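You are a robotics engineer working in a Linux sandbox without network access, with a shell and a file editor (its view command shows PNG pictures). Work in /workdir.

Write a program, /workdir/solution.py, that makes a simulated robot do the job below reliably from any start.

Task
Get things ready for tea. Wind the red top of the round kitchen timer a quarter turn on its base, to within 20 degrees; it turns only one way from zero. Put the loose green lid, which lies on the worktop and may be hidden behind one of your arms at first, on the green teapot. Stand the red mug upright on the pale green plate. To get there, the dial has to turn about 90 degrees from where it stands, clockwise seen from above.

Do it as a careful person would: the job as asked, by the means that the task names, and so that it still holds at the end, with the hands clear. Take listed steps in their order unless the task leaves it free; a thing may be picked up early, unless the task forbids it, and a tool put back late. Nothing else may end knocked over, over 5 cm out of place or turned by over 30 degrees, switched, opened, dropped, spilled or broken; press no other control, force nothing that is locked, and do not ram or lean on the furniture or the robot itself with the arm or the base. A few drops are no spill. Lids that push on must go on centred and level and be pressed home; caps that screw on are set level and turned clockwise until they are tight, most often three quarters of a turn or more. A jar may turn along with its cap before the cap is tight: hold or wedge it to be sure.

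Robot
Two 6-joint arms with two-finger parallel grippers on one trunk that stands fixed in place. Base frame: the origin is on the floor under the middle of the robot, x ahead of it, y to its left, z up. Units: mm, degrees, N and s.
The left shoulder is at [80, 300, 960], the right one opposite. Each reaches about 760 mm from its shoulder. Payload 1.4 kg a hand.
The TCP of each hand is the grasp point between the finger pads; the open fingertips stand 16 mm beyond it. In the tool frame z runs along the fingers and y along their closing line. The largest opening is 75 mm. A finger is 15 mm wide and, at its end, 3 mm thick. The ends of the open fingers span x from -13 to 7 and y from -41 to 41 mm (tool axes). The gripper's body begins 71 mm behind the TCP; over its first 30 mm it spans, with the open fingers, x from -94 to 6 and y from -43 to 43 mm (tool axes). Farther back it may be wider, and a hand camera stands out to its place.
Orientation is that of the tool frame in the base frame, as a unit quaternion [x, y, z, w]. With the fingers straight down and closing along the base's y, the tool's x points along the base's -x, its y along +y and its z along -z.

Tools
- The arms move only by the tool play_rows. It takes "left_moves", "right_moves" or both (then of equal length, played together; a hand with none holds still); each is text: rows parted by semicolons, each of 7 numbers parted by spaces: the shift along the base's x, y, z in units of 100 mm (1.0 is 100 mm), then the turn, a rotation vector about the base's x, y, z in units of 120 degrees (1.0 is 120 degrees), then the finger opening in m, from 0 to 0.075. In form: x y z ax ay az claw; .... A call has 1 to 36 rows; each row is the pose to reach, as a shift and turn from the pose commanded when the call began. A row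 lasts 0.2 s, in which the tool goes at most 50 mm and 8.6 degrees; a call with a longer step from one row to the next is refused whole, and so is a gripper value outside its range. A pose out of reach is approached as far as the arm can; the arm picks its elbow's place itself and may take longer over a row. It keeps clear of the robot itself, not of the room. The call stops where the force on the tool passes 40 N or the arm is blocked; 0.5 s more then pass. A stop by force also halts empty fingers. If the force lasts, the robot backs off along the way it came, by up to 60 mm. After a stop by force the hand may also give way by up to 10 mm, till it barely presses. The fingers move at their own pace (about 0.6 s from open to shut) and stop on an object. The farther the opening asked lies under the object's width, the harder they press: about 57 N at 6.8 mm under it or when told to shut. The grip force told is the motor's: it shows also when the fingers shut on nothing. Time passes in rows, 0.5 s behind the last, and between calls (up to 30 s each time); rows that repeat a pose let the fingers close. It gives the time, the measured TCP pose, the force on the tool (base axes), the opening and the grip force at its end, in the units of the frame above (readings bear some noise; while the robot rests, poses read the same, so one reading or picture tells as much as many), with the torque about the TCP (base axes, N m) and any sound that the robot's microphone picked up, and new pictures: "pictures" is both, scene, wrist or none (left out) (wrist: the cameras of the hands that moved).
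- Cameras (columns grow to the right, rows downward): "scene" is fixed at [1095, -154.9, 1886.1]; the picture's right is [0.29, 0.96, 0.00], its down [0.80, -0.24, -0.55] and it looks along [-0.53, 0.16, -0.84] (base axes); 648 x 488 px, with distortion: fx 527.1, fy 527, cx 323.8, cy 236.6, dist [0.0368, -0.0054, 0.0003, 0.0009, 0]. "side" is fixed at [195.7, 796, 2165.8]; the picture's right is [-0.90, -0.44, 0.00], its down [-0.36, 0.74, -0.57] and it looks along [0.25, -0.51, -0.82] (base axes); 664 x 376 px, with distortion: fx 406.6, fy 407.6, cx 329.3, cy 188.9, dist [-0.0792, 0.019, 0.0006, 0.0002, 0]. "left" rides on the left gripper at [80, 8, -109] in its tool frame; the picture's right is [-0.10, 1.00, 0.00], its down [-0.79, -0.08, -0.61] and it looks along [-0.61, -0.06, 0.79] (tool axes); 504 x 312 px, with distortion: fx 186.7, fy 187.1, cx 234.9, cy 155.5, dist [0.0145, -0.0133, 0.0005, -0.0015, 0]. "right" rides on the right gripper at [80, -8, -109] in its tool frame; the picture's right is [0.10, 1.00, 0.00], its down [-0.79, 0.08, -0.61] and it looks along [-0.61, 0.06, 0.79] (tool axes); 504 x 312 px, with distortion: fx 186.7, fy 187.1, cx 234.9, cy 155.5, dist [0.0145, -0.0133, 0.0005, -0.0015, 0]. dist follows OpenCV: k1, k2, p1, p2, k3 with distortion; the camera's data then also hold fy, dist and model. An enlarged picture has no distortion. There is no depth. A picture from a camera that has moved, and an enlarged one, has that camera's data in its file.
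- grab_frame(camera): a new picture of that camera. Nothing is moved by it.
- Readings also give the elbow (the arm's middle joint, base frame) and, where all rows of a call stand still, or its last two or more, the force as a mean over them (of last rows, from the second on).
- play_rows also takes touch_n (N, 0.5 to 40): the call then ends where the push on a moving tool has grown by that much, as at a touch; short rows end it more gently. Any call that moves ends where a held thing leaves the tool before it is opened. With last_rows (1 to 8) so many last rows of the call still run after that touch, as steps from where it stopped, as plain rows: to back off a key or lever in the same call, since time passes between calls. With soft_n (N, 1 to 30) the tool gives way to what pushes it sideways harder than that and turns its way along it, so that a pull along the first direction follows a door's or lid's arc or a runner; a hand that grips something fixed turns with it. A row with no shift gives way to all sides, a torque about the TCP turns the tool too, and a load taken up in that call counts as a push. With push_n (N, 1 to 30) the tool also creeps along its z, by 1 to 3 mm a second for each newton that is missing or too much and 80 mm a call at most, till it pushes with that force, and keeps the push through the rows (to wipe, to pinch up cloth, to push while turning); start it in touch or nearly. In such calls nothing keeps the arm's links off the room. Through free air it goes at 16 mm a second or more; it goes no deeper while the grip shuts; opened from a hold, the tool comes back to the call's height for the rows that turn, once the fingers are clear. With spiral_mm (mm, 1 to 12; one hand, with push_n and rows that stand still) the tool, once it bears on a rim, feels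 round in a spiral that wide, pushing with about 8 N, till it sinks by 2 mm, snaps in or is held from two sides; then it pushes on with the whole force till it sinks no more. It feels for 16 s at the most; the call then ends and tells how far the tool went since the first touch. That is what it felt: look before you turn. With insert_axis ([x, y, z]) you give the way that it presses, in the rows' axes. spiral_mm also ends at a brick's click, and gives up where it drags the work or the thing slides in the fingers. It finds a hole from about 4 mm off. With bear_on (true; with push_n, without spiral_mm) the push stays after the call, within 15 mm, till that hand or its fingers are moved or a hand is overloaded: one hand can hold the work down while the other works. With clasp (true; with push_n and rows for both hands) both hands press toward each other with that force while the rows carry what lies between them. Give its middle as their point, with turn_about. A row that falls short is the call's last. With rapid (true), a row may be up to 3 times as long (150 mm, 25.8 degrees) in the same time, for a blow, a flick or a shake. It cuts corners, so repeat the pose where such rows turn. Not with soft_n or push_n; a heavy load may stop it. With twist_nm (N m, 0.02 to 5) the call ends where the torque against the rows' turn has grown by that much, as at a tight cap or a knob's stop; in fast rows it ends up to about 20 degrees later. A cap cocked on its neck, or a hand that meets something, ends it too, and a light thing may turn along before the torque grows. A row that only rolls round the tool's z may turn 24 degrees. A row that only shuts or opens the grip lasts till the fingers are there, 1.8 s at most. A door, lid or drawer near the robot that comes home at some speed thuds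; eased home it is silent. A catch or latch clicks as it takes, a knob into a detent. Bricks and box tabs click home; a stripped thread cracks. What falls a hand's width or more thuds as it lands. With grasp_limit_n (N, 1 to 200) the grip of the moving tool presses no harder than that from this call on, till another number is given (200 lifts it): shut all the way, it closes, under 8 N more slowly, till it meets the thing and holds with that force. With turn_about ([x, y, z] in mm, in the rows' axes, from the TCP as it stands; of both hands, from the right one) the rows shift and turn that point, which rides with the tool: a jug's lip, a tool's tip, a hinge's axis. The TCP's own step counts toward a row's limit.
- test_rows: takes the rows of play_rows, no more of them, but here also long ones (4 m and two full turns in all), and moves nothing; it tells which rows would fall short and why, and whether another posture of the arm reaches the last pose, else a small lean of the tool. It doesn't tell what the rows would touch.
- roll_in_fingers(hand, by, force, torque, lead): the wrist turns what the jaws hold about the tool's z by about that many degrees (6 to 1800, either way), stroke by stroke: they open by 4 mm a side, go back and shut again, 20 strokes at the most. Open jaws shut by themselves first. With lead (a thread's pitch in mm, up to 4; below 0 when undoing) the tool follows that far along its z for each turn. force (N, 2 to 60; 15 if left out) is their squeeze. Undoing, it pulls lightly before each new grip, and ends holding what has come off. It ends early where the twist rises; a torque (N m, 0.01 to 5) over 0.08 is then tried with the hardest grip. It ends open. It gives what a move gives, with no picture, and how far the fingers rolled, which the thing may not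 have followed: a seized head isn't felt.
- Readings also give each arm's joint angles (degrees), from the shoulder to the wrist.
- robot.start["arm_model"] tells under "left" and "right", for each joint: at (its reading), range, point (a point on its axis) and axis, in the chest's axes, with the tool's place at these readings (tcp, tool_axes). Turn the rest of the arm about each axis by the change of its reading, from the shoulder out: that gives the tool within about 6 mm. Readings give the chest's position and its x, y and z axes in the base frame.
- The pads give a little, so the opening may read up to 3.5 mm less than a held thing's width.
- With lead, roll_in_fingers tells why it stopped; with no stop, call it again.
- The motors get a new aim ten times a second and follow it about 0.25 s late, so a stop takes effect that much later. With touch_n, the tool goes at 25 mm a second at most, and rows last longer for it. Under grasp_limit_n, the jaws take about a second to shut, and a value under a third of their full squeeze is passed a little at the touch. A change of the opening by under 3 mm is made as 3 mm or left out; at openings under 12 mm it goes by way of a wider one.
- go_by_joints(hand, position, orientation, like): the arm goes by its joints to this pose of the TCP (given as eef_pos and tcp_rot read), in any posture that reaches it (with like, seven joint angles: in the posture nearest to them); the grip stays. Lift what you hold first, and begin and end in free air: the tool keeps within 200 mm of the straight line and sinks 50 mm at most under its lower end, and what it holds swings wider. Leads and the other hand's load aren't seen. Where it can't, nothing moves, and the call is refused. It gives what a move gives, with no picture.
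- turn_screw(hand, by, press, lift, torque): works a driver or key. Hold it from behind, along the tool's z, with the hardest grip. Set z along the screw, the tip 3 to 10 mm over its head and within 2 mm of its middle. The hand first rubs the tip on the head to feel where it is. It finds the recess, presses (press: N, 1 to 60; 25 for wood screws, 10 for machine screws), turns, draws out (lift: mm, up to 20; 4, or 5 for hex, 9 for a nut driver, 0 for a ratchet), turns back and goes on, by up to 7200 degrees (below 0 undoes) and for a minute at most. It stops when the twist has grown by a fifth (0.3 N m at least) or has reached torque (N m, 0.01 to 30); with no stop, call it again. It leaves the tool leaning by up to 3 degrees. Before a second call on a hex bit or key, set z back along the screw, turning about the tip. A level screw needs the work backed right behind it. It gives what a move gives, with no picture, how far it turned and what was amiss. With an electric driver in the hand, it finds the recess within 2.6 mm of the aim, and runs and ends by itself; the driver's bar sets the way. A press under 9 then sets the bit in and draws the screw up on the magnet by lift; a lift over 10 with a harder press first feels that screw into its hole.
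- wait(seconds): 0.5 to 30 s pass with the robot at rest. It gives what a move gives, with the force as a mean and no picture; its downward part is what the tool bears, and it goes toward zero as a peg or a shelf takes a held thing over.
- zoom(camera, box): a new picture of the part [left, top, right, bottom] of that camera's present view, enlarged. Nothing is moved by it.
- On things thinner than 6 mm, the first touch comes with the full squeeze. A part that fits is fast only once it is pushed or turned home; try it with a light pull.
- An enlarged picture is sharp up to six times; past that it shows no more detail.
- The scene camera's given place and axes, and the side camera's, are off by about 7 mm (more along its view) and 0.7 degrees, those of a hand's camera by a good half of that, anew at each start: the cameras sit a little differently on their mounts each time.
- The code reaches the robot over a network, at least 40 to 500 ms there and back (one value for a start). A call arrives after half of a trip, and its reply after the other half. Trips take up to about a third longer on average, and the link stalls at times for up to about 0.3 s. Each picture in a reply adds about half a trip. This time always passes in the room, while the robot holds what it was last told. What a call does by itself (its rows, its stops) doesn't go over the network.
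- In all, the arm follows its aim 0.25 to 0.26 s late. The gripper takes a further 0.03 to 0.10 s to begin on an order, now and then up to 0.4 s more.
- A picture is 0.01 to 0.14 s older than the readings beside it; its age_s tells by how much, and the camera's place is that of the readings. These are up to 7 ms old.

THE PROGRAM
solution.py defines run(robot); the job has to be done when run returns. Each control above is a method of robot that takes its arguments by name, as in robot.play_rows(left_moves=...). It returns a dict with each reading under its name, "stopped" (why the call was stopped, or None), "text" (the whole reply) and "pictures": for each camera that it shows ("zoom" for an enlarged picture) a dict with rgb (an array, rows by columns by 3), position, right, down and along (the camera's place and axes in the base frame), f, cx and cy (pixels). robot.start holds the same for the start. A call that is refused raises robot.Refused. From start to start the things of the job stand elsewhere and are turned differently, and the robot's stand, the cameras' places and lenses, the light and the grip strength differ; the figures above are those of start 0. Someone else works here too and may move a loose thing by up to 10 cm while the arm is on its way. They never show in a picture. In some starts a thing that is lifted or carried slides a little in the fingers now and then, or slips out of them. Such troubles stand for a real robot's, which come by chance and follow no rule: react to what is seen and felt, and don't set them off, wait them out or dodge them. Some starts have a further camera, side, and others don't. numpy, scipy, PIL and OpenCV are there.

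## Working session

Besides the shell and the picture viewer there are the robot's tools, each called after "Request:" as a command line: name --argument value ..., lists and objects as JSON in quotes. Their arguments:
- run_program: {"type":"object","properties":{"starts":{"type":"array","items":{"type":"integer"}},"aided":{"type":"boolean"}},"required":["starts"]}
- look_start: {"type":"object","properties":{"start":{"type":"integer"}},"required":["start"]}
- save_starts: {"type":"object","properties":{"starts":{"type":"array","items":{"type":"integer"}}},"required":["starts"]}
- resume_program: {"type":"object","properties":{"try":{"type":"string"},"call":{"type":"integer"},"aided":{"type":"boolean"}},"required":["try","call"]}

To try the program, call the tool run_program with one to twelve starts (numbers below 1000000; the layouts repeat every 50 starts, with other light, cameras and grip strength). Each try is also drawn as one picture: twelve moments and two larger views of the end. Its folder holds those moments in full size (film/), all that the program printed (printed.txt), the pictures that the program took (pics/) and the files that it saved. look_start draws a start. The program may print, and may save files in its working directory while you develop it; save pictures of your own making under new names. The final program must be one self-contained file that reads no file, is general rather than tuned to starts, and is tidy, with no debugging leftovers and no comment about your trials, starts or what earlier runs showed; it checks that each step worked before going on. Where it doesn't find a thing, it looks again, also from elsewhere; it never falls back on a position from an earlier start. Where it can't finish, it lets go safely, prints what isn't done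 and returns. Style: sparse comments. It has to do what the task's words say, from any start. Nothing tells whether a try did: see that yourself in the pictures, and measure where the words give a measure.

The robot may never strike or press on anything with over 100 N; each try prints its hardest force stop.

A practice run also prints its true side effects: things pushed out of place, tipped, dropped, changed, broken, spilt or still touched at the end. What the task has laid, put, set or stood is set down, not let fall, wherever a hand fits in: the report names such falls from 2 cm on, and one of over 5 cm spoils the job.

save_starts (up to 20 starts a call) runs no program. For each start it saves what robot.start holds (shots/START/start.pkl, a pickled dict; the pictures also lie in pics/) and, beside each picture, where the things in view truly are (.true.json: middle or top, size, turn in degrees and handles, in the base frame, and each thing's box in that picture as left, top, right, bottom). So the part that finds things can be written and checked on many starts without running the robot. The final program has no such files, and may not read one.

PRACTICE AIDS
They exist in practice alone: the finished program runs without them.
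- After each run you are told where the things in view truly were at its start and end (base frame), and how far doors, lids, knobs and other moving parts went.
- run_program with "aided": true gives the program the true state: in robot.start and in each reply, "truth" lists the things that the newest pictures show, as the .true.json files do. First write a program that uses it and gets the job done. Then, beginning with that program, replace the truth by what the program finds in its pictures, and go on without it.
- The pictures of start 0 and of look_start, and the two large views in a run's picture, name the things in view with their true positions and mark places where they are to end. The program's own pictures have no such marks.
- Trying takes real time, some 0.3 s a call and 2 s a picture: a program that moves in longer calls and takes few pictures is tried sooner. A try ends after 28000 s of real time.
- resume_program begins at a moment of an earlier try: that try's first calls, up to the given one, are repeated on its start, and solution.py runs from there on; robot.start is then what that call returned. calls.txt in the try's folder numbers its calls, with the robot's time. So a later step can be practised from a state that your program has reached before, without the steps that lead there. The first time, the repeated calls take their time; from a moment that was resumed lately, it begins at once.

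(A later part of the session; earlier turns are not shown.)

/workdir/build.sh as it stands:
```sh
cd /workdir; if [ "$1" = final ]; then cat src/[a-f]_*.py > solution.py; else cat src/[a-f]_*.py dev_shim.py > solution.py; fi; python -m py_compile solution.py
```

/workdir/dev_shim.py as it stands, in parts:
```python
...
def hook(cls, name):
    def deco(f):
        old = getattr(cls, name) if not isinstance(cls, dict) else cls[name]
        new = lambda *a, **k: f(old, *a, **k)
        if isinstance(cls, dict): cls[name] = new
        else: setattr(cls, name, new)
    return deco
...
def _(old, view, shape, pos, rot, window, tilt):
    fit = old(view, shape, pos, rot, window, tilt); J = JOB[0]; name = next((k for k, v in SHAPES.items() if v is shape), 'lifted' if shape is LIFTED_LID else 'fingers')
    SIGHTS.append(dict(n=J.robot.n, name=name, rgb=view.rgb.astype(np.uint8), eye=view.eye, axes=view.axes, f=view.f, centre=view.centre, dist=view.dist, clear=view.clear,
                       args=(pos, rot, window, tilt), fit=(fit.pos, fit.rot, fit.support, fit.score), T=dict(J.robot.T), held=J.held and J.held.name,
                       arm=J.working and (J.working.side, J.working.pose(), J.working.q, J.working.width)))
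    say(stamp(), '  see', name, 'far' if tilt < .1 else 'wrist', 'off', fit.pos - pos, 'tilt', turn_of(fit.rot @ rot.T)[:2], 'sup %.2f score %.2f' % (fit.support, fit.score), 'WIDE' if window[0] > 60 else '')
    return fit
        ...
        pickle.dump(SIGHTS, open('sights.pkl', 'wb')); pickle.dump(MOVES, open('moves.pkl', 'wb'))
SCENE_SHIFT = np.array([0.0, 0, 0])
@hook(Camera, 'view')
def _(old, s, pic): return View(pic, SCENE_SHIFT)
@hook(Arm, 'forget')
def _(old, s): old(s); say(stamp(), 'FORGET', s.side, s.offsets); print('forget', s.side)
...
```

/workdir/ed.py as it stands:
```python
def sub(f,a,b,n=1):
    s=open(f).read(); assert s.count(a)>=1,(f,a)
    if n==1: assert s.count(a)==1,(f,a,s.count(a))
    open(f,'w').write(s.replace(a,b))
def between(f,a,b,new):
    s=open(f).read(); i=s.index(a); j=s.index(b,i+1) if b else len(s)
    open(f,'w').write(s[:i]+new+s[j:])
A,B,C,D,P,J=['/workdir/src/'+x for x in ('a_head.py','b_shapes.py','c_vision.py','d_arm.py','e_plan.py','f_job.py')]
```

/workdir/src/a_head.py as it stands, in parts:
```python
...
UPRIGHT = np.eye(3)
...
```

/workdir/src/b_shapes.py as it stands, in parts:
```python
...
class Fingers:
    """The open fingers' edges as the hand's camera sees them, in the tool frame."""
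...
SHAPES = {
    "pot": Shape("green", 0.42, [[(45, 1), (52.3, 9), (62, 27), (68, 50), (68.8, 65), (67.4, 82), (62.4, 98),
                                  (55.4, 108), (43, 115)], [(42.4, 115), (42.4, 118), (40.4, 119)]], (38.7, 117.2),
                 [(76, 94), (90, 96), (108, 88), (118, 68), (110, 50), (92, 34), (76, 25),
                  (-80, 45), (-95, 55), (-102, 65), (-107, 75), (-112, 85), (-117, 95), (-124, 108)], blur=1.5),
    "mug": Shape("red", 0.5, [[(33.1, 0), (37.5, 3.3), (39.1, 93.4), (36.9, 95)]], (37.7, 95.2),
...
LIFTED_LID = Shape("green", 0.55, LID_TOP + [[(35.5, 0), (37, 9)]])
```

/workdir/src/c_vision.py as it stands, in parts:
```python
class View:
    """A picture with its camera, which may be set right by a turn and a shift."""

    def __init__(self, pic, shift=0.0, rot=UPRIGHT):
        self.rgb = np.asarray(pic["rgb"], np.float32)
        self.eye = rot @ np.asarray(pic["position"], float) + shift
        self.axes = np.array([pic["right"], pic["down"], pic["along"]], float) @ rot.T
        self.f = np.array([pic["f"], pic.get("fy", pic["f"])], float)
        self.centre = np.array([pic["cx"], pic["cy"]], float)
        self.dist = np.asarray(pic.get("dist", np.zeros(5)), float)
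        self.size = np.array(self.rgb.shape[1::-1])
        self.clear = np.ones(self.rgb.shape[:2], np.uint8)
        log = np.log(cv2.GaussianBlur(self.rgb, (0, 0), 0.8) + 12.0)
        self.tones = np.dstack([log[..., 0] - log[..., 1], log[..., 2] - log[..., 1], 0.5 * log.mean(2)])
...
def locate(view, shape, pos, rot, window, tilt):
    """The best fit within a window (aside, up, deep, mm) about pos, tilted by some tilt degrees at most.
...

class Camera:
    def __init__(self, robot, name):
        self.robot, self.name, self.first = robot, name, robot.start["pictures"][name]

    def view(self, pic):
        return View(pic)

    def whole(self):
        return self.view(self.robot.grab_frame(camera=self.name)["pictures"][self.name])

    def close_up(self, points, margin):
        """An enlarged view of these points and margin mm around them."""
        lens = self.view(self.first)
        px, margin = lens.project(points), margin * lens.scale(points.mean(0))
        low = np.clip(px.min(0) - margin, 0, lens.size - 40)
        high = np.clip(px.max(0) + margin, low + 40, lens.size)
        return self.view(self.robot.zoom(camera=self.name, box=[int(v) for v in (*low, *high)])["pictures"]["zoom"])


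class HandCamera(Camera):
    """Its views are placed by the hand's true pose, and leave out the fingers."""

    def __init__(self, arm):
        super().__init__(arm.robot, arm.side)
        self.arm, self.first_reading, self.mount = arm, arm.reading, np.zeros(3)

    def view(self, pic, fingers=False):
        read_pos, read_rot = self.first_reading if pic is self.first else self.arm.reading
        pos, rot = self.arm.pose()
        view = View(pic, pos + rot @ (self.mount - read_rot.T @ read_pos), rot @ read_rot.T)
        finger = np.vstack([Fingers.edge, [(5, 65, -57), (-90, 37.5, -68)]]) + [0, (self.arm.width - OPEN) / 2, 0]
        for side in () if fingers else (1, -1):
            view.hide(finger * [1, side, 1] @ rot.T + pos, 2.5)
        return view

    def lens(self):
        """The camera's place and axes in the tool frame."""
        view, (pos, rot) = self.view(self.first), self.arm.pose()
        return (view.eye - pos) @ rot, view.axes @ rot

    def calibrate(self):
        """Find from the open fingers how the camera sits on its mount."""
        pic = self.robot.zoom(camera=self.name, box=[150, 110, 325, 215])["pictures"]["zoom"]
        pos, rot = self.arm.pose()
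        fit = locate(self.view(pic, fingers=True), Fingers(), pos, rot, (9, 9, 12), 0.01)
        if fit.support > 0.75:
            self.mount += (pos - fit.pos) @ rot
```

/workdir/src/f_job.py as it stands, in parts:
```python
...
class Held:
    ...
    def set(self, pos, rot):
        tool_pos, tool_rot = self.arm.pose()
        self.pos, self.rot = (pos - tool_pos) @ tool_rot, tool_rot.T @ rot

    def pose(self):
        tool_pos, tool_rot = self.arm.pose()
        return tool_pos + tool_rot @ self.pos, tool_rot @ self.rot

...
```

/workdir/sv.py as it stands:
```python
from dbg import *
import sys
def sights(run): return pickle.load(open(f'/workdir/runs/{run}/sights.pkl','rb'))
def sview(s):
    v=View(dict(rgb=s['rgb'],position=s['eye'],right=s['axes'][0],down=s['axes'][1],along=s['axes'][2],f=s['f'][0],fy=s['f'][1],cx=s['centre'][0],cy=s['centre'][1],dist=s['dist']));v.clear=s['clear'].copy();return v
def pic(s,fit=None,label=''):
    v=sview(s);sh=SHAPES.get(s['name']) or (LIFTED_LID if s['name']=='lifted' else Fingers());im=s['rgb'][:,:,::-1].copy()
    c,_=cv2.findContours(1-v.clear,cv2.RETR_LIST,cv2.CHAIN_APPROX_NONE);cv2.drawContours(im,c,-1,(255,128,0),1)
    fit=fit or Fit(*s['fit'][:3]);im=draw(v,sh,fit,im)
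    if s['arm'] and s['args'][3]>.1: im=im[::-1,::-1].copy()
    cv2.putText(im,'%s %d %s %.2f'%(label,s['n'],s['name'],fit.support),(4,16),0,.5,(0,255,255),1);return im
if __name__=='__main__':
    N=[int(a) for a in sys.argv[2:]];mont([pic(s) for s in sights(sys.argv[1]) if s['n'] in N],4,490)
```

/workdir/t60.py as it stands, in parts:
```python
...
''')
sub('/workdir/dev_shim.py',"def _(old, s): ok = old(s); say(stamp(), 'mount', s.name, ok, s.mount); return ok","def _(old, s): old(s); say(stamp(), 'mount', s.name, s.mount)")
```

View /workdir/m0.png

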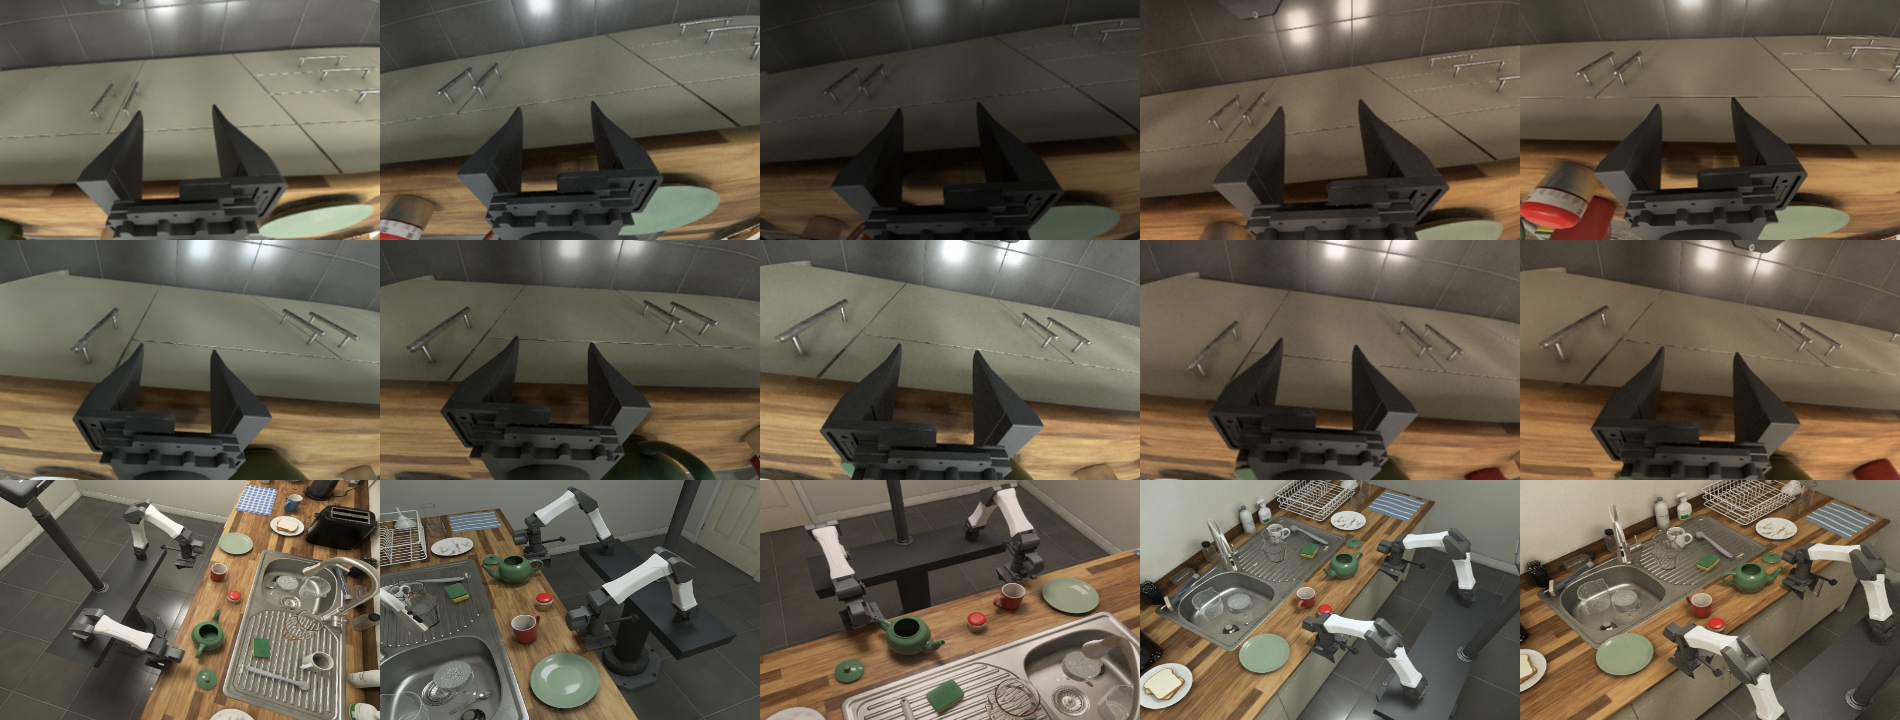

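```bash
cd /workdir && python - <<'EOF'
from ed import *
sub(C,'''    """A picture with its camera, which may be set right by a turn and a shift."""

    def __init__(self, pic, shift=0.0, rot=UPRIGHT):
        self.rgb = np.asarray(pic["rgb"], np.float32)
''','''    """A picture with its camera. Gains set its colours right, a shift and a turn the camera's pose."""

    def __init__(self, pic, gains=1.0, shift=0.0, rot=UPRIGHT):
        self.rgb = (np.asarray(pic["rgb"]) * gains).astype(np.float32)
''')
sub(C,'''class Camera:
    def __init__(self, robot, name):
        self.robot, self.name, self.first = robot, name, robot.start["pictures"][name]

    def view(self, pic):
        return View(pic)
''','''class Camera:
    """Its brightness and colour cast are evened out by the mean colour of its first picture."""
    usual = np.array([112.0, 103.0, 88.0])

    def __init__(self, robot, name):
        self.robot, self.name, self.first = robot, name, robot.start["pictures"][name]
        self.gains = self.usual / np.mean(self.first["rgb"], (0, 1))

    def view(self, pic):
        return View(pic, self.gains)
''')
sub(C,'''    """Its views are placed by the hand's true pose, and leave out the fingers."""
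''','''    """Its views are placed by the hand's true pose, and leave out the fingers."""
    usual = np.array([94.0, 85.0, 72.0])
''')
sub(C,'view = View(pic, pos + rot @','view = View(pic, self.gains, pos + rot @')
S='/workdir/dev_shim.py'
sub(S,'''SCENE_SHIFT = np.array([0.0, 0, 0])
@hook(Camera, 'view')
def _(old, s, pic): return View(pic, SCENE_SHIFT)
''','')
sub(S,'rgb=view.rgb.astype(np.uint8)','rgb=np.clip(view.rgb+.5,0,255).astype(np.uint8)')
EOF
sh build.sh; cat > t65.py <<'EOF'
from sv import *
import glob,os,sys
from multiprocessing import Pool
cv2.setNumThreads(1)
def one(run):
    S=sights(run);out=[];seen=set();side=iter(('left','right'))
    G={c:(Camera if c=='scene' else HandCamera).usual/cv2.imread(f'/workdir/runs/{run}/pics/000_{c}.png')[...,::-1].mean((0,1)) for c in ('scene','left','right')}
    for k,s in enumerate(S):
        if s['n'] in seen or s['args'][2][0]>60: continue
        seen.add(s['n'])
        cam=next(side) if s['name']=='fingers' else 'scene' if s['args'][3]<.1 else s['arm'][0]
        if s['name']=='timer' and s['n']>13 and k%4: continue
        sh=SHAPES.get(s['name']) or (LIFTED_LID if s['name']=='lifted' else Fingers())
        v=sview(dict(s,rgb=s['rgb']*G[cam]));f=locate(v,sh,*s['args'])
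        out.append((run,s['n'],s['name']+('_seated' if s['name']=='lid' and s['args'][0][2]>950 else ''),cam=='scene',s['fit'][2],f.support,s['fit'][3],f.score,np.linalg.norm(f.pos-s['fit'][0])))
    return out
if __name__=='__main__':
    runs=[os.path.basename(d) for d in sorted(glob.glob('/workdir/runs/03[789]_*'))]
    with Pool(2) as p: R=sum(p.map(one,runs,1),[])
    pickle.dump(R,open('t65.pkl','wb'))
    for key in sorted({r[2:4] for r in R}):
        g=[r for r in R if r[2:4]==key and max(r[4],r[5])>.45];a=np.array([r[4:] for r in g]);P=[0,5,50]
        print(key,len(a),'sup',np.percentile(a[:,0],P),np.percentile(a[:,1],P),'score',np.percentile(a[:,2],P),np.percentile(a[:,3],P),'moved',np.percentile(a[:,4],[50,95,100]))
EOF
OMP_NUM_THREADS=1 OPENBLAS_NUM_THREADS=1 timeout 570 python t65.py
```

```text
('fingers', False) 72 sup [0.92 0.94 1.  ] [0.91 0.94 1.  ] score [0.68 0.79 0.94] [0.7  0.85 0.93] moved [0.   0.02 0.05]
('lid', False) 173 sup [0.52 0.61 0.86] [0.54 0.61 0.85] score [0.52 0.62 0.87] [0.51 0.65 0.87] moved [0.12 0.46 4.07]
('lid', True) 40 sup [0.54 0.57 0.99] [0.51 0.53 0.98] score [0.52 0.6  0.98] [0.52 0.59 0.98] moved [ 0.06  1.67 11.91]
('lid_seated', False) 42 sup [0.46 0.51 0.6 ] [0.44 0.51 0.61] score [0.31 0.32 0.38] [0.32 0.33 0.39] moved [0.1  0.33 0.85]
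('lifted', False) 138 sup [0.55 0.64 0.74] [0.55 0.63 0.74] score [0.43 0.54 0.65] [0.48 0.57 0.66] moved [0.07 0.28 0.65]
('mug', False) 318 sup [0.5  0.65 0.83] [0.37 0.67 0.84] score [0.56 0.69 0.84] [0.55 0.72 0.85] moved [ 0.06  0.27 70.24]
('mug', True) 40 sup [0.53 0.56 0.76] [0.51 0.57 0.76] score [0.71 0.75 0.85] [0.7  0.74 0.86] moved [0.12 1.17 9.5 ]
('plate', False) 83 sup [0.67 0.78 0.96] [0.67 0.78 0.98] score [0.   0.01 0.91] [0.58 0.67 0.91] moved [0.02 0.37 3.7 ]
('plate', True) 44 sup [0.85 0.86 1.  ] [0.85 0.86 1.  ] score [0.55 0.65 0.95] [0.76 0.77 0.97] moved [0.07 0.44 0.48]
('pot', False) 99 sup [0.5  0.54 0.65] [0.5  0.54 0.64] score [0.51 0.54 0.7 ] [0.52 0.56 0.69] moved [0.13 1.33 2.86]
('pot', True) 120 sup [0.44 0.5  0.66] [0.47 0.51 0.66] score [0.37 0.42 0.6 ] [0.37 0.44 0.6 ] moved [ 0.42  5.88 18.58]
('timer', False) 133 sup [0.48 0.74 0.88] [0.48 0.74 0.88] score [0.53 0.62 0.99] [0.53 0.62 0.99] moved [0.03 0.17 0.92]
('timer', True) 71 sup [0.45 0.51 0.9 ] [0.45 0.51 0.9 ] score [0.34 0.43 1.  ] [0.34 0.43 1.  ] moved [0.03 0.12 0.62]
```

Request:
save_starts --starts '[150,151,152,153,154,155,156,157,158,159,160,161,162,163,164,165,166,167,168,169]'

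```text
shots/150: start.pkl, pics/000_scene.true.json, pics/000_right.true.json, pics/000_left.true.json, pics/000_side.true.json
shots/151: start.pkl, pics/000_scene.true.json, pics/000_right.true.json, pics/000_left.true.json, pics/000_side.true.json
shots/152: start.pkl, pics/000_scene.true.json, pics/000_right.true.json, pics/000_left.true.json, pics/000_side.true.json
shots/153: start.pkl, pics/000_scene.true.json, pics/000_right.true.json, pics/000_left.true.json, pics/000_side.true.json
shots/154: start.pkl, pics/000_scene.true.json, pics/000_right.true.json, pics/000_left.true.json, pics/000_side.true.json
shots/155: start.pkl, pics/000_scene.true.json, pics/000_right.true.json, pics/000_left.true.json, pics/000_side.true.json
shots/156: start.pkl, pics/000_scene.true.json, pics/000_right.true.json, pics/000_left.true.json, pics/000_side.true.json
shots/157: start.pkl, pics/000_scene.true.json, pics/000_right.true.json, pics/000_left.true.json, pics/000_side.true.json
shots/158: start.pkl, pics/000_scene.true.json, pics/000_right.true.json, pics/000_left.true.json, pics/000_side.true.json
shots/159: start.pkl, pics/000_scene.true.json, pics/000_right.true.json, pics/000_left.true.json, pics/000_side.true.json
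shots/160: start.pkl, pics/000_scene.true.json, pics/000_right.true.json, pics/000_left.true.json, pics/000_side.true.json
shots/161: start.pkl, pics/000_scene.true.json, pics/000_right.true.json, pics/000_left.true.json, pics/000_side.true.json
shots/162: start.pkl, pics/000_scene.true.json, pics/000_right.true.json, pics/000_left.true.json, pics/000_side.true.json
shots/163: start.pkl, pics/000_scene.true.json, pics/000_right.true.json, pics/000_left.true.json, pics/000_side.true.json
shots/164: start.pkl, pics/000_scene.true.json, pics/000_right.true.json, pics/000_left.true.json, pics/000_side.true.json
shots/165: start.pkl, pics/000_scene.true.json, pics/000_right.true.json, pics/000_left.true.json, pics/000_side.true.json
shots/166: start.pkl, pics/000_scene.true.json, pics/000_right.true.json, pics/000_left.true.json, pics/000_side.true.json
shots/167: start.pkl, pics/000_scene.true.json, pics/000_right.true.json, pics/000_left.true.json, pics/000_side.true.json
shots/168: start.pkl, pics/000_scene.true.json, pics/000_right.true.json, pics/000_left.true.json, pics/000_side.true.json
shots/169: start.pkl, pics/000_scene.true.json, pics/000_right.true.json, pics/000_left.true.json, pics/000_side.true.json
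```

Request:
save_starts --starts '[170,171,172,173,174,175,176,177,178,179,180,181,182,183,184,185,186,187,188,189]'

```text
shots/170: start.pkl, pics/000_scene.true.json, pics/000_right.true.json, pics/000_left.true.json, pics/000_side.true.json
shots/171: start.pkl, pics/000_scene.true.json, pics/000_right.true.json, pics/000_left.true.json, pics/000_side.true.json
shots/172: start.pkl, pics/000_scene.true.json, pics/000_right.true.json, pics/000_left.true.json, pics/000_side.true.json
shots/173: start.pkl, pics/000_scene.true.json, pics/000_right.true.json, pics/000_left.true.json, pics/000_side.true.json
shots/174: start.pkl, pics/000_scene.true.json, pics/000_right.true.json, pics/000_left.true.json, pics/000_side.true.json
shots/175: start.pkl, pics/000_scene.true.json, pics/000_right.true.json, pics/000_left.true.json, pics/000_side.true.json
shots/176: start.pkl, pics/000_scene.true.json, pics/000_right.true.json, pics/000_left.true.json, pics/000_side.true.json
shots/177: start.pkl, pics/000_scene.true.json, pics/000_right.true.json, pics/000_left.true.json, pics/000_side.true.json
shots/178: start.pkl, pics/000_scene.true.json, pics/000_right.true.json, pics/000_left.true.json, pics/000_side.true.json
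shots/179: start.pkl, pics/000_scene.true.json, pics/000_right.true.json, pics/000_left.true.json, pics/000_side.true.json
shots/180: start.pkl, pics/000_scene.true.json, pics/000_right.true.json, pics/000_left.true.json, pics/000_side.true.json
shots/181: start.pkl, pics/000_scene.true.json, pics/000_right.true.json, pics/000_left.true.json, pics/000_side.true.json
shots/182: start.pkl, pics/000_scene.true.json, pics/000_right.true.json, pics/000_left.true.json, pics/000_side.true.json
shots/183: start.pkl, pics/000_scene.true.json, pics/000_right.true.json, pics/000_left.true.json, pics/000_side.true.json
shots/184: start.pkl, pics/000_scene.true.json, pics/000_right.true.json, pics/000_left.true.json, pics/000_side.true.json
shots/185: start.pkl, pics/000_scene.true.json, pics/000_right.true.json, pics/000_left.true.json, pics/000_side.true.json
shots/186: start.pkl, pics/000_scene.true.json, pics/000_right.true.json, pics/000_left.true.json, pics/000_side.true.json
shots/187: start.pkl, pics/000_scene.true.json, pics/000_right.true.json, pics/000_left.true.json, pics/000_side.true.json
shots/188: start.pkl, pics/000_scene.true.json, pics/000_right.true.json, pics/000_left.true.json, pics/000_side.true.json
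shots/189: start.pkl, pics/000_scene.true.json, pics/000_right.true.json, pics/000_left.true.json, pics/000_side.true.json
```

```bash
cd /workdir; ls shots | wc -l; ls shots/150 shots/150/pics
```

```text
80
shots/150:
pics
start.pkl

shots/150/pics:
000_left.json
000_left.png
000_left.true.json
000_right.json
000_right.png
000_right.true.json
000_scene.json
000_scene.png
000_scene.true.json
000_side.json
000_side.png
000_side.true.json
```

```bash
cd /workdir && cat > t66.py <<'EOF'
import cv2,glob,numpy as np,re
np.set_printoptions(precision=2,suppress=True,linewidth=200)
rows={}
for d in sorted(glob.glob('/workdir/shots/*'))+sorted(glob.glob('/workdir/runs/0[23]*')):
    s=int(re.findall(r'\d+',d)[-1]);ran='runs' in d
    for c in ('scene','left','right'):
        im=cv2.imread(f'{d}/pics/000_{c}.png')
        if im is None: continue
        im=im[...,::-1].astype(np.float32);m=im.mean((0,1));g=im.mean(2)/m.mean()*90
        noise=np.median(np.abs(cv2.filter2D(g,-1,np.outer([1,-2,1],[1,-2,1]).astype(np.float32)/6)))/.6745
        gr=lambda x:np.percentile(np.hypot(cv2.Sobel(x,-1,1,0),cv2.Sobel(x,-1,0,1)),99.3)
        rows[s,c]=(m.mean(),np.log(m[0]/m[1]),np.log(m[2]/m[1]),noise,gr(g)/gr(cv2.GaussianBlur(g,(0,0),1.5)),ran)
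for cams in (('scene',),('left','right')):
    K=[k for k in rows if k[1] in cams];A=np.array([rows[k] for k in K]);print(cams,len(K))
    for j,n in enumerate(('bright','red','blue','noise','sharp')):
        o=np.argsort(A[:,j]);f=lambda i:'%d%s%s:%.2f'%(K[i][0],K[i][1][0],'*' if A[i,5] else '',A[i,j])
        print(' ',n,'med %.2f'%np.median(A[:,j]),'low',*map(f,o[:5]),'| high',*map(f,o[::-1][:5]))
EOF
python t66.py
```

```text
('scene',) 137
  bright med 100.65 low 119s*:79.11 113s*:83.14 162s:83.27 118s*:83.75 101s*:84.03 | high 170s:140.11 165s:124.68 132s*:124.36 161s:123.01 78s*:122.81
  red med 0.08 low 173s:-0.12 73s*:-0.02 156s:0.01 125s*:0.01 16s*:0.02 | high 102s*:0.17 37s*:0.16 12s*:0.15 81s*:0.14 2s*:0.13
  blue med -0.15 low 50s*:-0.29 160s:-0.24 105s*:-0.23 12s*:-0.22 128s*:-0.22 | high 173s:-0.04 178s:-0.04 23s*:-0.06 80s*:-0.08 134s*:-0.09
  noise med 0.78 low 153s:0.38 171s:0.45 167s:0.46 119s*:0.47 170s:0.48 | high 181s:1.38 7s*:1.37 178s:1.36 76s*:1.36 113s*:1.34
  sharp med 2.16 low 36s*:1.68 156s:1.72 39s*:1.74 18s*:1.75 6s*:1.76 | high 74s*:2.72 71s*:2.63 73s*:2.63 189s:2.57 160s:2.56
('left', 'right') 274
  bright med 81.95 low 126l*:41.17 173r:61.69 158l:61.89 167l:63.11 21r*:64.29 | high 184r:162.81 22l*:120.93 161l:117.36 10l*:112.08 74r*:109.64
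  red med 0.09 low 53l*:-0.03 10r*:-0.01 30r*:-0.00 156l:0.00 38l*:0.01 | high 165l:0.26 166l:0.22 187r:0.21 11l*:0.19 16l*:0.18
  blue med -0.20 low 160l:-0.31 165l:-0.30 16l*:-0.30 11l*:-0.30 116l*:-0.30 | high 178l:-0.07 112l*:-0.10 30r*:-0.10 161l:-0.11 23l*:-0.11
  noise med 0.67 low 15r*:0.29 174l:0.32 184r:0.32 55l*:0.32 150r:0.33 | high 2r*:1.42 182r:1.38 175r:1.28 134r*:1.28 39r*:1.28
  sharp med 1.86 low 171l:1.44 1r*:1.49 174l:1.50 156l:1.51 155r:1.51 | high 116r*:2.58 184l:2.36 56r*:2.35 29l*:2.33 69l*:2.33[ WARN:0@7.822] global loadsave.cpp:275 findDecoder imread_('/workdir/runs/021_start27/pics/000_scene.png'): can't open/read file: check file path/integrity
[ WARN:0@7.822] global loadsave.cpp:275 findDecoder imread_('/workdir/runs/021_start27/pics/000_left.png'): can't open/read file: check file path/integrity
[ WARN:0@7.822] global loadsave.cpp:275 findDecoder imread_('/workdir/runs/021_start27/pics/000_right.png'): can't open/read file: check file path/integrity
[ WARN:0@8.188] global loadsave.cpp:275 findDecoder imread_('/workdir/runs/023_start27/pics/000_scene.png'): can't open/read file: check file path/integrity
[ WARN:0@8.188] global loadsave.cpp:275 findDecoder imread_('/workdir/runs/023_start27/pics/000_left.png'): can't open/read file: check file path/integrity
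[ WARN:0@8.188] global loadsave.cpp:275 findDecoder imread_('/workdir/runs/023_start27/pics/000_right.png'): can't open/read file: check file path/integrity
[ WARN:0@8.188] global loadsave.cpp:275 findDecoder imread_('/workdir/runs/024_start27/pics/000_scene.png'): can't open/read file: check file path/integrity
[ WARN:0@8.188] global loadsave.cpp:275 findDecoder imread_('/workdir/runs/024_start27/pics/000_left.png'): can't open/read file: check file path/integrity
[ WARN:0@8.188] global loadsave.cpp:275 findDecoder imread_('/workdir/runs/024_start27/pics/000_right.png'): can't open/read file: check file path/integrity
[ WARN:0@8.188] global loadsave.cpp:275 findDecoder imread_('/workdir/runs/025_start27/pics/000_scene.png'): can't open/read file: check file path/integrity
[ WARN:0@8.188] global loadsave.cpp:275 findDecoder imread_('/workdir/runs/025_start27/pics/000_left.png'): can't open/read file: check file path/integrity
[ WARN:0@8.188] global loadsave.cpp:275 findDecoder imread_('/workdir/runs/025_start27/pics/000_right.png'): can't open/read file: check file path/integrity
[ WARN:0@8.188] global loadsave.cpp:275 findDecoder imread_('/workdir/runs/026_start27/pics/000_scene.png'): can't open/read file: check file path/integrity
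[ WARN:0@8.188] global loadsave.cpp:275 findDecoder imread_('/workdir/runs/026_start27/pics/000_left.png'): can't open/read file: check file path/integrity
[ WARN:0@8.188] global loadsave.cpp:275 findDecoder imread_('/workdir/runs/026_start27/pics/000_right.png'): can't open/read file: check file path/integrity
[ WARN:0@10.263] global loadsave.cpp:275 findDecoder imread_('/workdir/runs/031_start10/pics/000_scene.png'): can't open/read file: check file path/integrity
[ WARN:0@10.263] global loadsave.cpp:275 findDecoder imread_('/workdir/runs/031_start10/pics/000_left.png'): can't open/read file: check file path/integrity
[ WARN:0@10.263] global loadsave.cpp:275 findDecoder imread_('/workdir/runs/031_start10/pics/000_right.png'): can't open/read file: check file path/integrity
```

```bash
cd /workdir && ls && cat build.sh && sh build.sh && wc -l solution.py src/*.py
```

```text
__pycache__
ana3.py
build.sh
data.py
dbg.py
dev_shim.py
drop_shim.py
e1.py
e30.py
e31.py
e32.py
e33.py
e34.py
e35.py
ed.py
exp1.py
exp10.py
exp2.py
exp3.py
exp4.py
exp5.py
exp6.py
exp7.py
exp8.py
exp9.py
fits.pkl
fits_fingers.pkl
fits_lid.pkl
fits_mug.pkl
fits_plate.pkl
fits_pot.pkl
fits_timer.pkl
hide_shim.py
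kin.py
kin0.py
lib0.py
lib1.py
m0.png
m1.png
m2.png
m3.png
m4.png
mk_replay.py
mont.py
o1.txt
o2.txt
old
pics
prof.py
runs
shots
solution.py
src
start0
sv.py
t1.py
t10.py
t11.py
t12.py
t13.py
t14.py
t15.py
t16.py
t17.py
t18.py
t19.py
t2.py
t20.py
t21.py
t22.py
t23.py
t24.py
t25.py
t26.py
t27.py
t28.py
t3.py
t30.py
t31.py
t32.py
t33.py
t34.py
t35.py
t36.py
t37.py
t38.py
t39.py
t4.py
t40.py
t41.py
t42.py
t43.py
t44.py
t45.py
t46.py
t47.py
t48.py
t49.py
t5.py
t50.py
t51.py
t52.py
t53.py
t6.py
t60.py
t61.pkl
t61.py
t62.pkl
t62.py
t63.pkl
t63.py
t64.pkl
t64.py
t65.pkl
t65.py
t66.py
t7.py
t8.py
t9.py
unused.py
cd /workdir; if [ "$1" = final ]; then cat src/[a-f]_*.py > solution.py; else cat src/[a-f]_*.py dev_shim.py > solution.py; fi; python -m py_compile solution.py
  1542 solution.py
    75 src/a_head.py
   105 src/b_shapes.py
   315 src/c_vision.py
   237 src/d_arm.py
   244 src/e_plan.py
   461 src/f_job.py
  2979 total
```

```bash
cd /workdir && cat src/a_head.py src/b_*.py
```

```text
"""Get things ready for tea: wind the timer, put the lid on the teapot, stand the mug on the plate.

The fixed cameras find the things. Each hand then measures them against its own fingertips by
fitting their outlines, since the arms' readings are off by some millimetres and degrees.
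Units are mm, degrees and N. A thing's place is the middle of its underside.
"""
import itertools
from collections import namedtuple

import cv2
import numpy as np
from numpy.lib.stride_tricks import sliding_window_view
from scipy.ndimage import gaussian_filter1d, maximum_filter1d
from scipy.spatial.transform import Rotation

UP = np.array([0.0, 0.0, 1.0])
UPRIGHT = np.eye(3)
WORKTOP = 900.0
COARSE, FINE = 44, 140  # points on an outline


class Trouble(Exception):
    """A step went wrong: the hands withdraw and it is tried afresh."""


class Outdated(Trouble):
    """What has been seen has overtaken the plan: the step is planned again."""


def unit(v):
    return v / np.linalg.norm(v, axis=-1, keepdims=True)


def heading(deg):
    a = np.radians(deg)
    return np.stack([np.cos(a), np.sin(a), np.zeros_like(a)], -1)


def bearing(v):
    return np.degrees(np.arctan2(v[..., 1], v[..., 0]))


def wrap(deg):
    return (deg + 180.0) % 360.0 - 180.0


def turn(rotvec_deg):
    return Rotation.from_rotvec(np.radians(rotvec_deg)).as_matrix()


def turn_of(matrix):
    return np.degrees(Rotation.from_matrix(matrix).as_rotvec())


def tilt_of(rot):
    return np.degrees(np.arccos(np.clip(rot[2, 2], -1, 1)))


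def flat(v):
    return np.linalg.norm(np.asarray(v)[..., :2], axis=-1)


def ramp(x, lo, hi):
    return np.clip((x - lo) / (hi - lo), 0.0, 1.0)


def ease(steps):
    """Shares of a way of so many full steps, with shorter ones at both ends."""
    count = int(np.ceil(steps + 1.5))
    speed = np.minimum(np.minimum(np.arange(count) + 1.0, (count - np.arange(count)) * 0.8 - 0.3), 2.0)
    return (np.cumsum(speed) / speed.sum())[:, None]


def ring(r, z, n=72):
    return r * heading(np.arange(n) * 360.0 / n) + z * UP


def along_path(points, px, step):
    """Evenly spaced points along a path in the picture, and the normals to its right."""
    edge = np.diff(px, axis=0)
    length = np.r_[0, np.cumsum(np.linalg.norm(edge, axis=1) + 1e-9)]
    at = np.arange(min(step, length[-1]) / 2, length[-1], step)
    k = np.searchsorted(length, at) - 1
    share = ((at - length[k]) / (length[k + 1] - length[k]))[:, None]
    return points[k] + share * (points[k + 1] - points[k]), unit(edge[k] + 1e-9)[:, ::-1] * [1, -1]


class Shape:
    """A round thing. Its convex parts, mouth, handle and any foot to be kept in view are given as (radius, height).

    A picture has to take in a share of its outline (shown), and to bear out enough of that to within blur mm.
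    """

    def __init__(self, colour, enough, profiles, mouth=None, handle=(), foot=None, blur=0.6, shown=0.5):
        self.colour, self.enough, self.blur, self.shown = colour, enough, blur, shown
        self.mouth, self.handle = mouth, np.array(handle, float)
        self.parts = [np.vstack([ring(r, z) for r, z in profile]) for profile in profiles]
        self.points = np.vstack(self.parts or [ring(*mouth)])
        self.framed = np.vstack([self.points, ring(*foot)]) if foot else self.points
        self.radius, self.middle = flat(self.points).max(), UP * (self.points[:, 2].min() + self.points[:, 2].max()) / 2

    def outline(self, view, pos, rot, count=FINE):
        """Points of the thing that lie on its edges, and the outward directions in the picture."""
        def project(points):
            return view.project(points @ rot.T + pos)

        paths = []
        for part in self.parts:
            order = cv2.convexHull(project(part).astype(np.float32), returnPoints=False)[:, 0]
            paths.append(part[np.r_[order, order[0]]])
        shadows = [project(hull).astype(np.float32) for hull in paths]
        eye = rot.T @ (view.eye - pos)
        if not paths or self.mouth and eye[2] > self.mouth[1] + 0.12 * flat(eye):
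            r, z = self.mouth
            reach = 180 if self.colour == "green" and eye[2] > z + flat(eye) else 80
            paths.append(r * heading(bearing(eye) + np.linspace(-reach, reach, 60)) + z * UP)
        length = sum(np.linalg.norm(np.diff(project(path), axis=0), axis=1).sum() for path in paths)
        found = []
        for k, path in enumerate(paths):
            points, normals = along_path(path, project(path), np.clip(length, 0.5 * count, 1100) / count)
            keep = np.ones(len(points), bool)
            for other in shadows[:k] + shadows[k + 1:] if k < len(shadows) else ():
                keep &= [cv2.pointPolygonTest(other, tuple(u), True) < -view.scale(pos) for u in project(points)]
            found.append((points[keep], normals[keep]))
        return np.vstack([p for p, _ in found]), np.vstack([n for _, n in found])

    def in_mouth(self, eye, points):
        if not self.mouth:
            return np.zeros(len(points), bool)
        share = (self.mouth[1] - eye[2]) / (points[:, 2] - eye[2] + 1e-9)
        return (share > 0) & (flat(eye + share[:, None] * (points - eye)) < self.mouth[0])


class TimerTop(Shape):
    """The red cap and the edges of the white label. At a grazing angle the glossy top shows no clear edge."""

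    def outline(self, view, pos, rot, count=FINE):
        points, normals = super().outline(view, pos, rot, count * 3 // 2)
        eye = rot.T @ (view.eye - pos)
        keep = (points[:, 2] > 50.8) & (points[:, 2] < (58.0 if eye[2] < 61.0 + 0.25 * flat(eye) else np.inf))
        front = 31.0 * heading(bearing(eye) + np.linspace(70, -70, 40))
        lines = [(front + 50.5 * UP, 260.0)]
        if count == FINE and view.scale(pos) > 1.6:
            aside = np.degrees(np.arccos(31.0 / max(flat(eye), 40.0)))
            lines += [(front[::-1] + 36.1 * UP, 260.0)]
            lines += [(31.0 * heading(bearing(eye) + s * aside) + np.outer([37, 50][::-s], UP), 130.0) for s in (-1, 1)]
        step = view.scale(pos) / count
        found = [along_path(line, view.project(line @ rot.T + pos), gap * step) for line, gap in lines]
        return np.vstack([points[keep]] + [p for p, _ in found]), np.vstack([normals[keep]] + [n for _, n in found])


class Fingers:
    """The open fingers' edges as the hand's camera sees them, in the tool frame."""
    colour, radius, blur, shown, middle, mouth, in_mouth = "dark", 20.0, 0.6, 0.5, np.zeros(3), None, Shape.in_mouth
    edge = np.array([(-30.7, 37.5, -21.5), (-5.1, 37.5, 13.7), (7.1, 37.5, 13.7), (7.7, 40, 13.7), (7.4, 45.1, -12.7),
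                     (7.4, 53.3, -32.1)])

    def outline(self, view, pos, rot, count=FINE):
        paths = [self.edge, self.edge[::-1] * [1, -1, 1]]
        step = 200.0 * view.scale(pos) / count
        found = [along_path(path, view.project(path @ rot.T + pos), step) for path in paths]
        return np.vstack([p for p, _ in found]), np.vstack([n for _, n in found])


LID_TOP = [[(43, 9), (43, 10.5), (41.3, 11.4), (33.7, 15.5), (22.3, 20.4), (8, 22.7)], [(5.1, 22), (4.8, 31)],
           [(5.2, 30.3), (8.8, 33.4), (9.6, 36.2), (8.2, 40), (5.1, 40)]]
SHAPES = {
    "pot": Shape("green", 0.42, [[(45, 1), (52.3, 9), (62, 27), (68, 50), (68.8, 65), (67.4, 82), (62.4, 98),
                                  (55.4, 108), (43, 115)], [(42.4, 115), (42.4, 118), (40.4, 119)]], (38.7, 117.2),
                 [(76, 94), (90, 96), (108, 88), (118, 68), (110, 50), (92, 34), (76, 25),
                  (-80, 45), (-95, 55), (-102, 65), (-107, 75), (-112, 85), (-117, 95), (-124, 108)], blur=1.5),
    "mug": Shape("red", 0.5, [[(33.1, 0), (37.5, 3.3), (39.1, 93.4), (36.9, 95)]], (37.7, 95.2),
                 [(46, 77), (55, 80), (66, 72), (71, 64), (72, 56), (71, 47), (68, 38), (56, 22), (46, 16)]),
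    "plate": Shape("pale", 0.5, [[(99, 20), (100, 19)]], blur=1.5, shown=0.25),
    "lid": Shape("green", 0.55, LID_TOP),
    "timer": TimerTop("red", 0.48, [[(30.85, 50.4), (30.6, 52), (27.9, 57.6), (23.5, 59.5), (19.5, 61.5)]],
                      foot=(31, 22)),
}
POT_MOUTH = Shape("green", 0.7, [], SHAPES["pot"].mouth)
LIFTED_LID = Shape("green", 0.55, LID_TOP + [[(35.5, 0), (37, 9)]])
```

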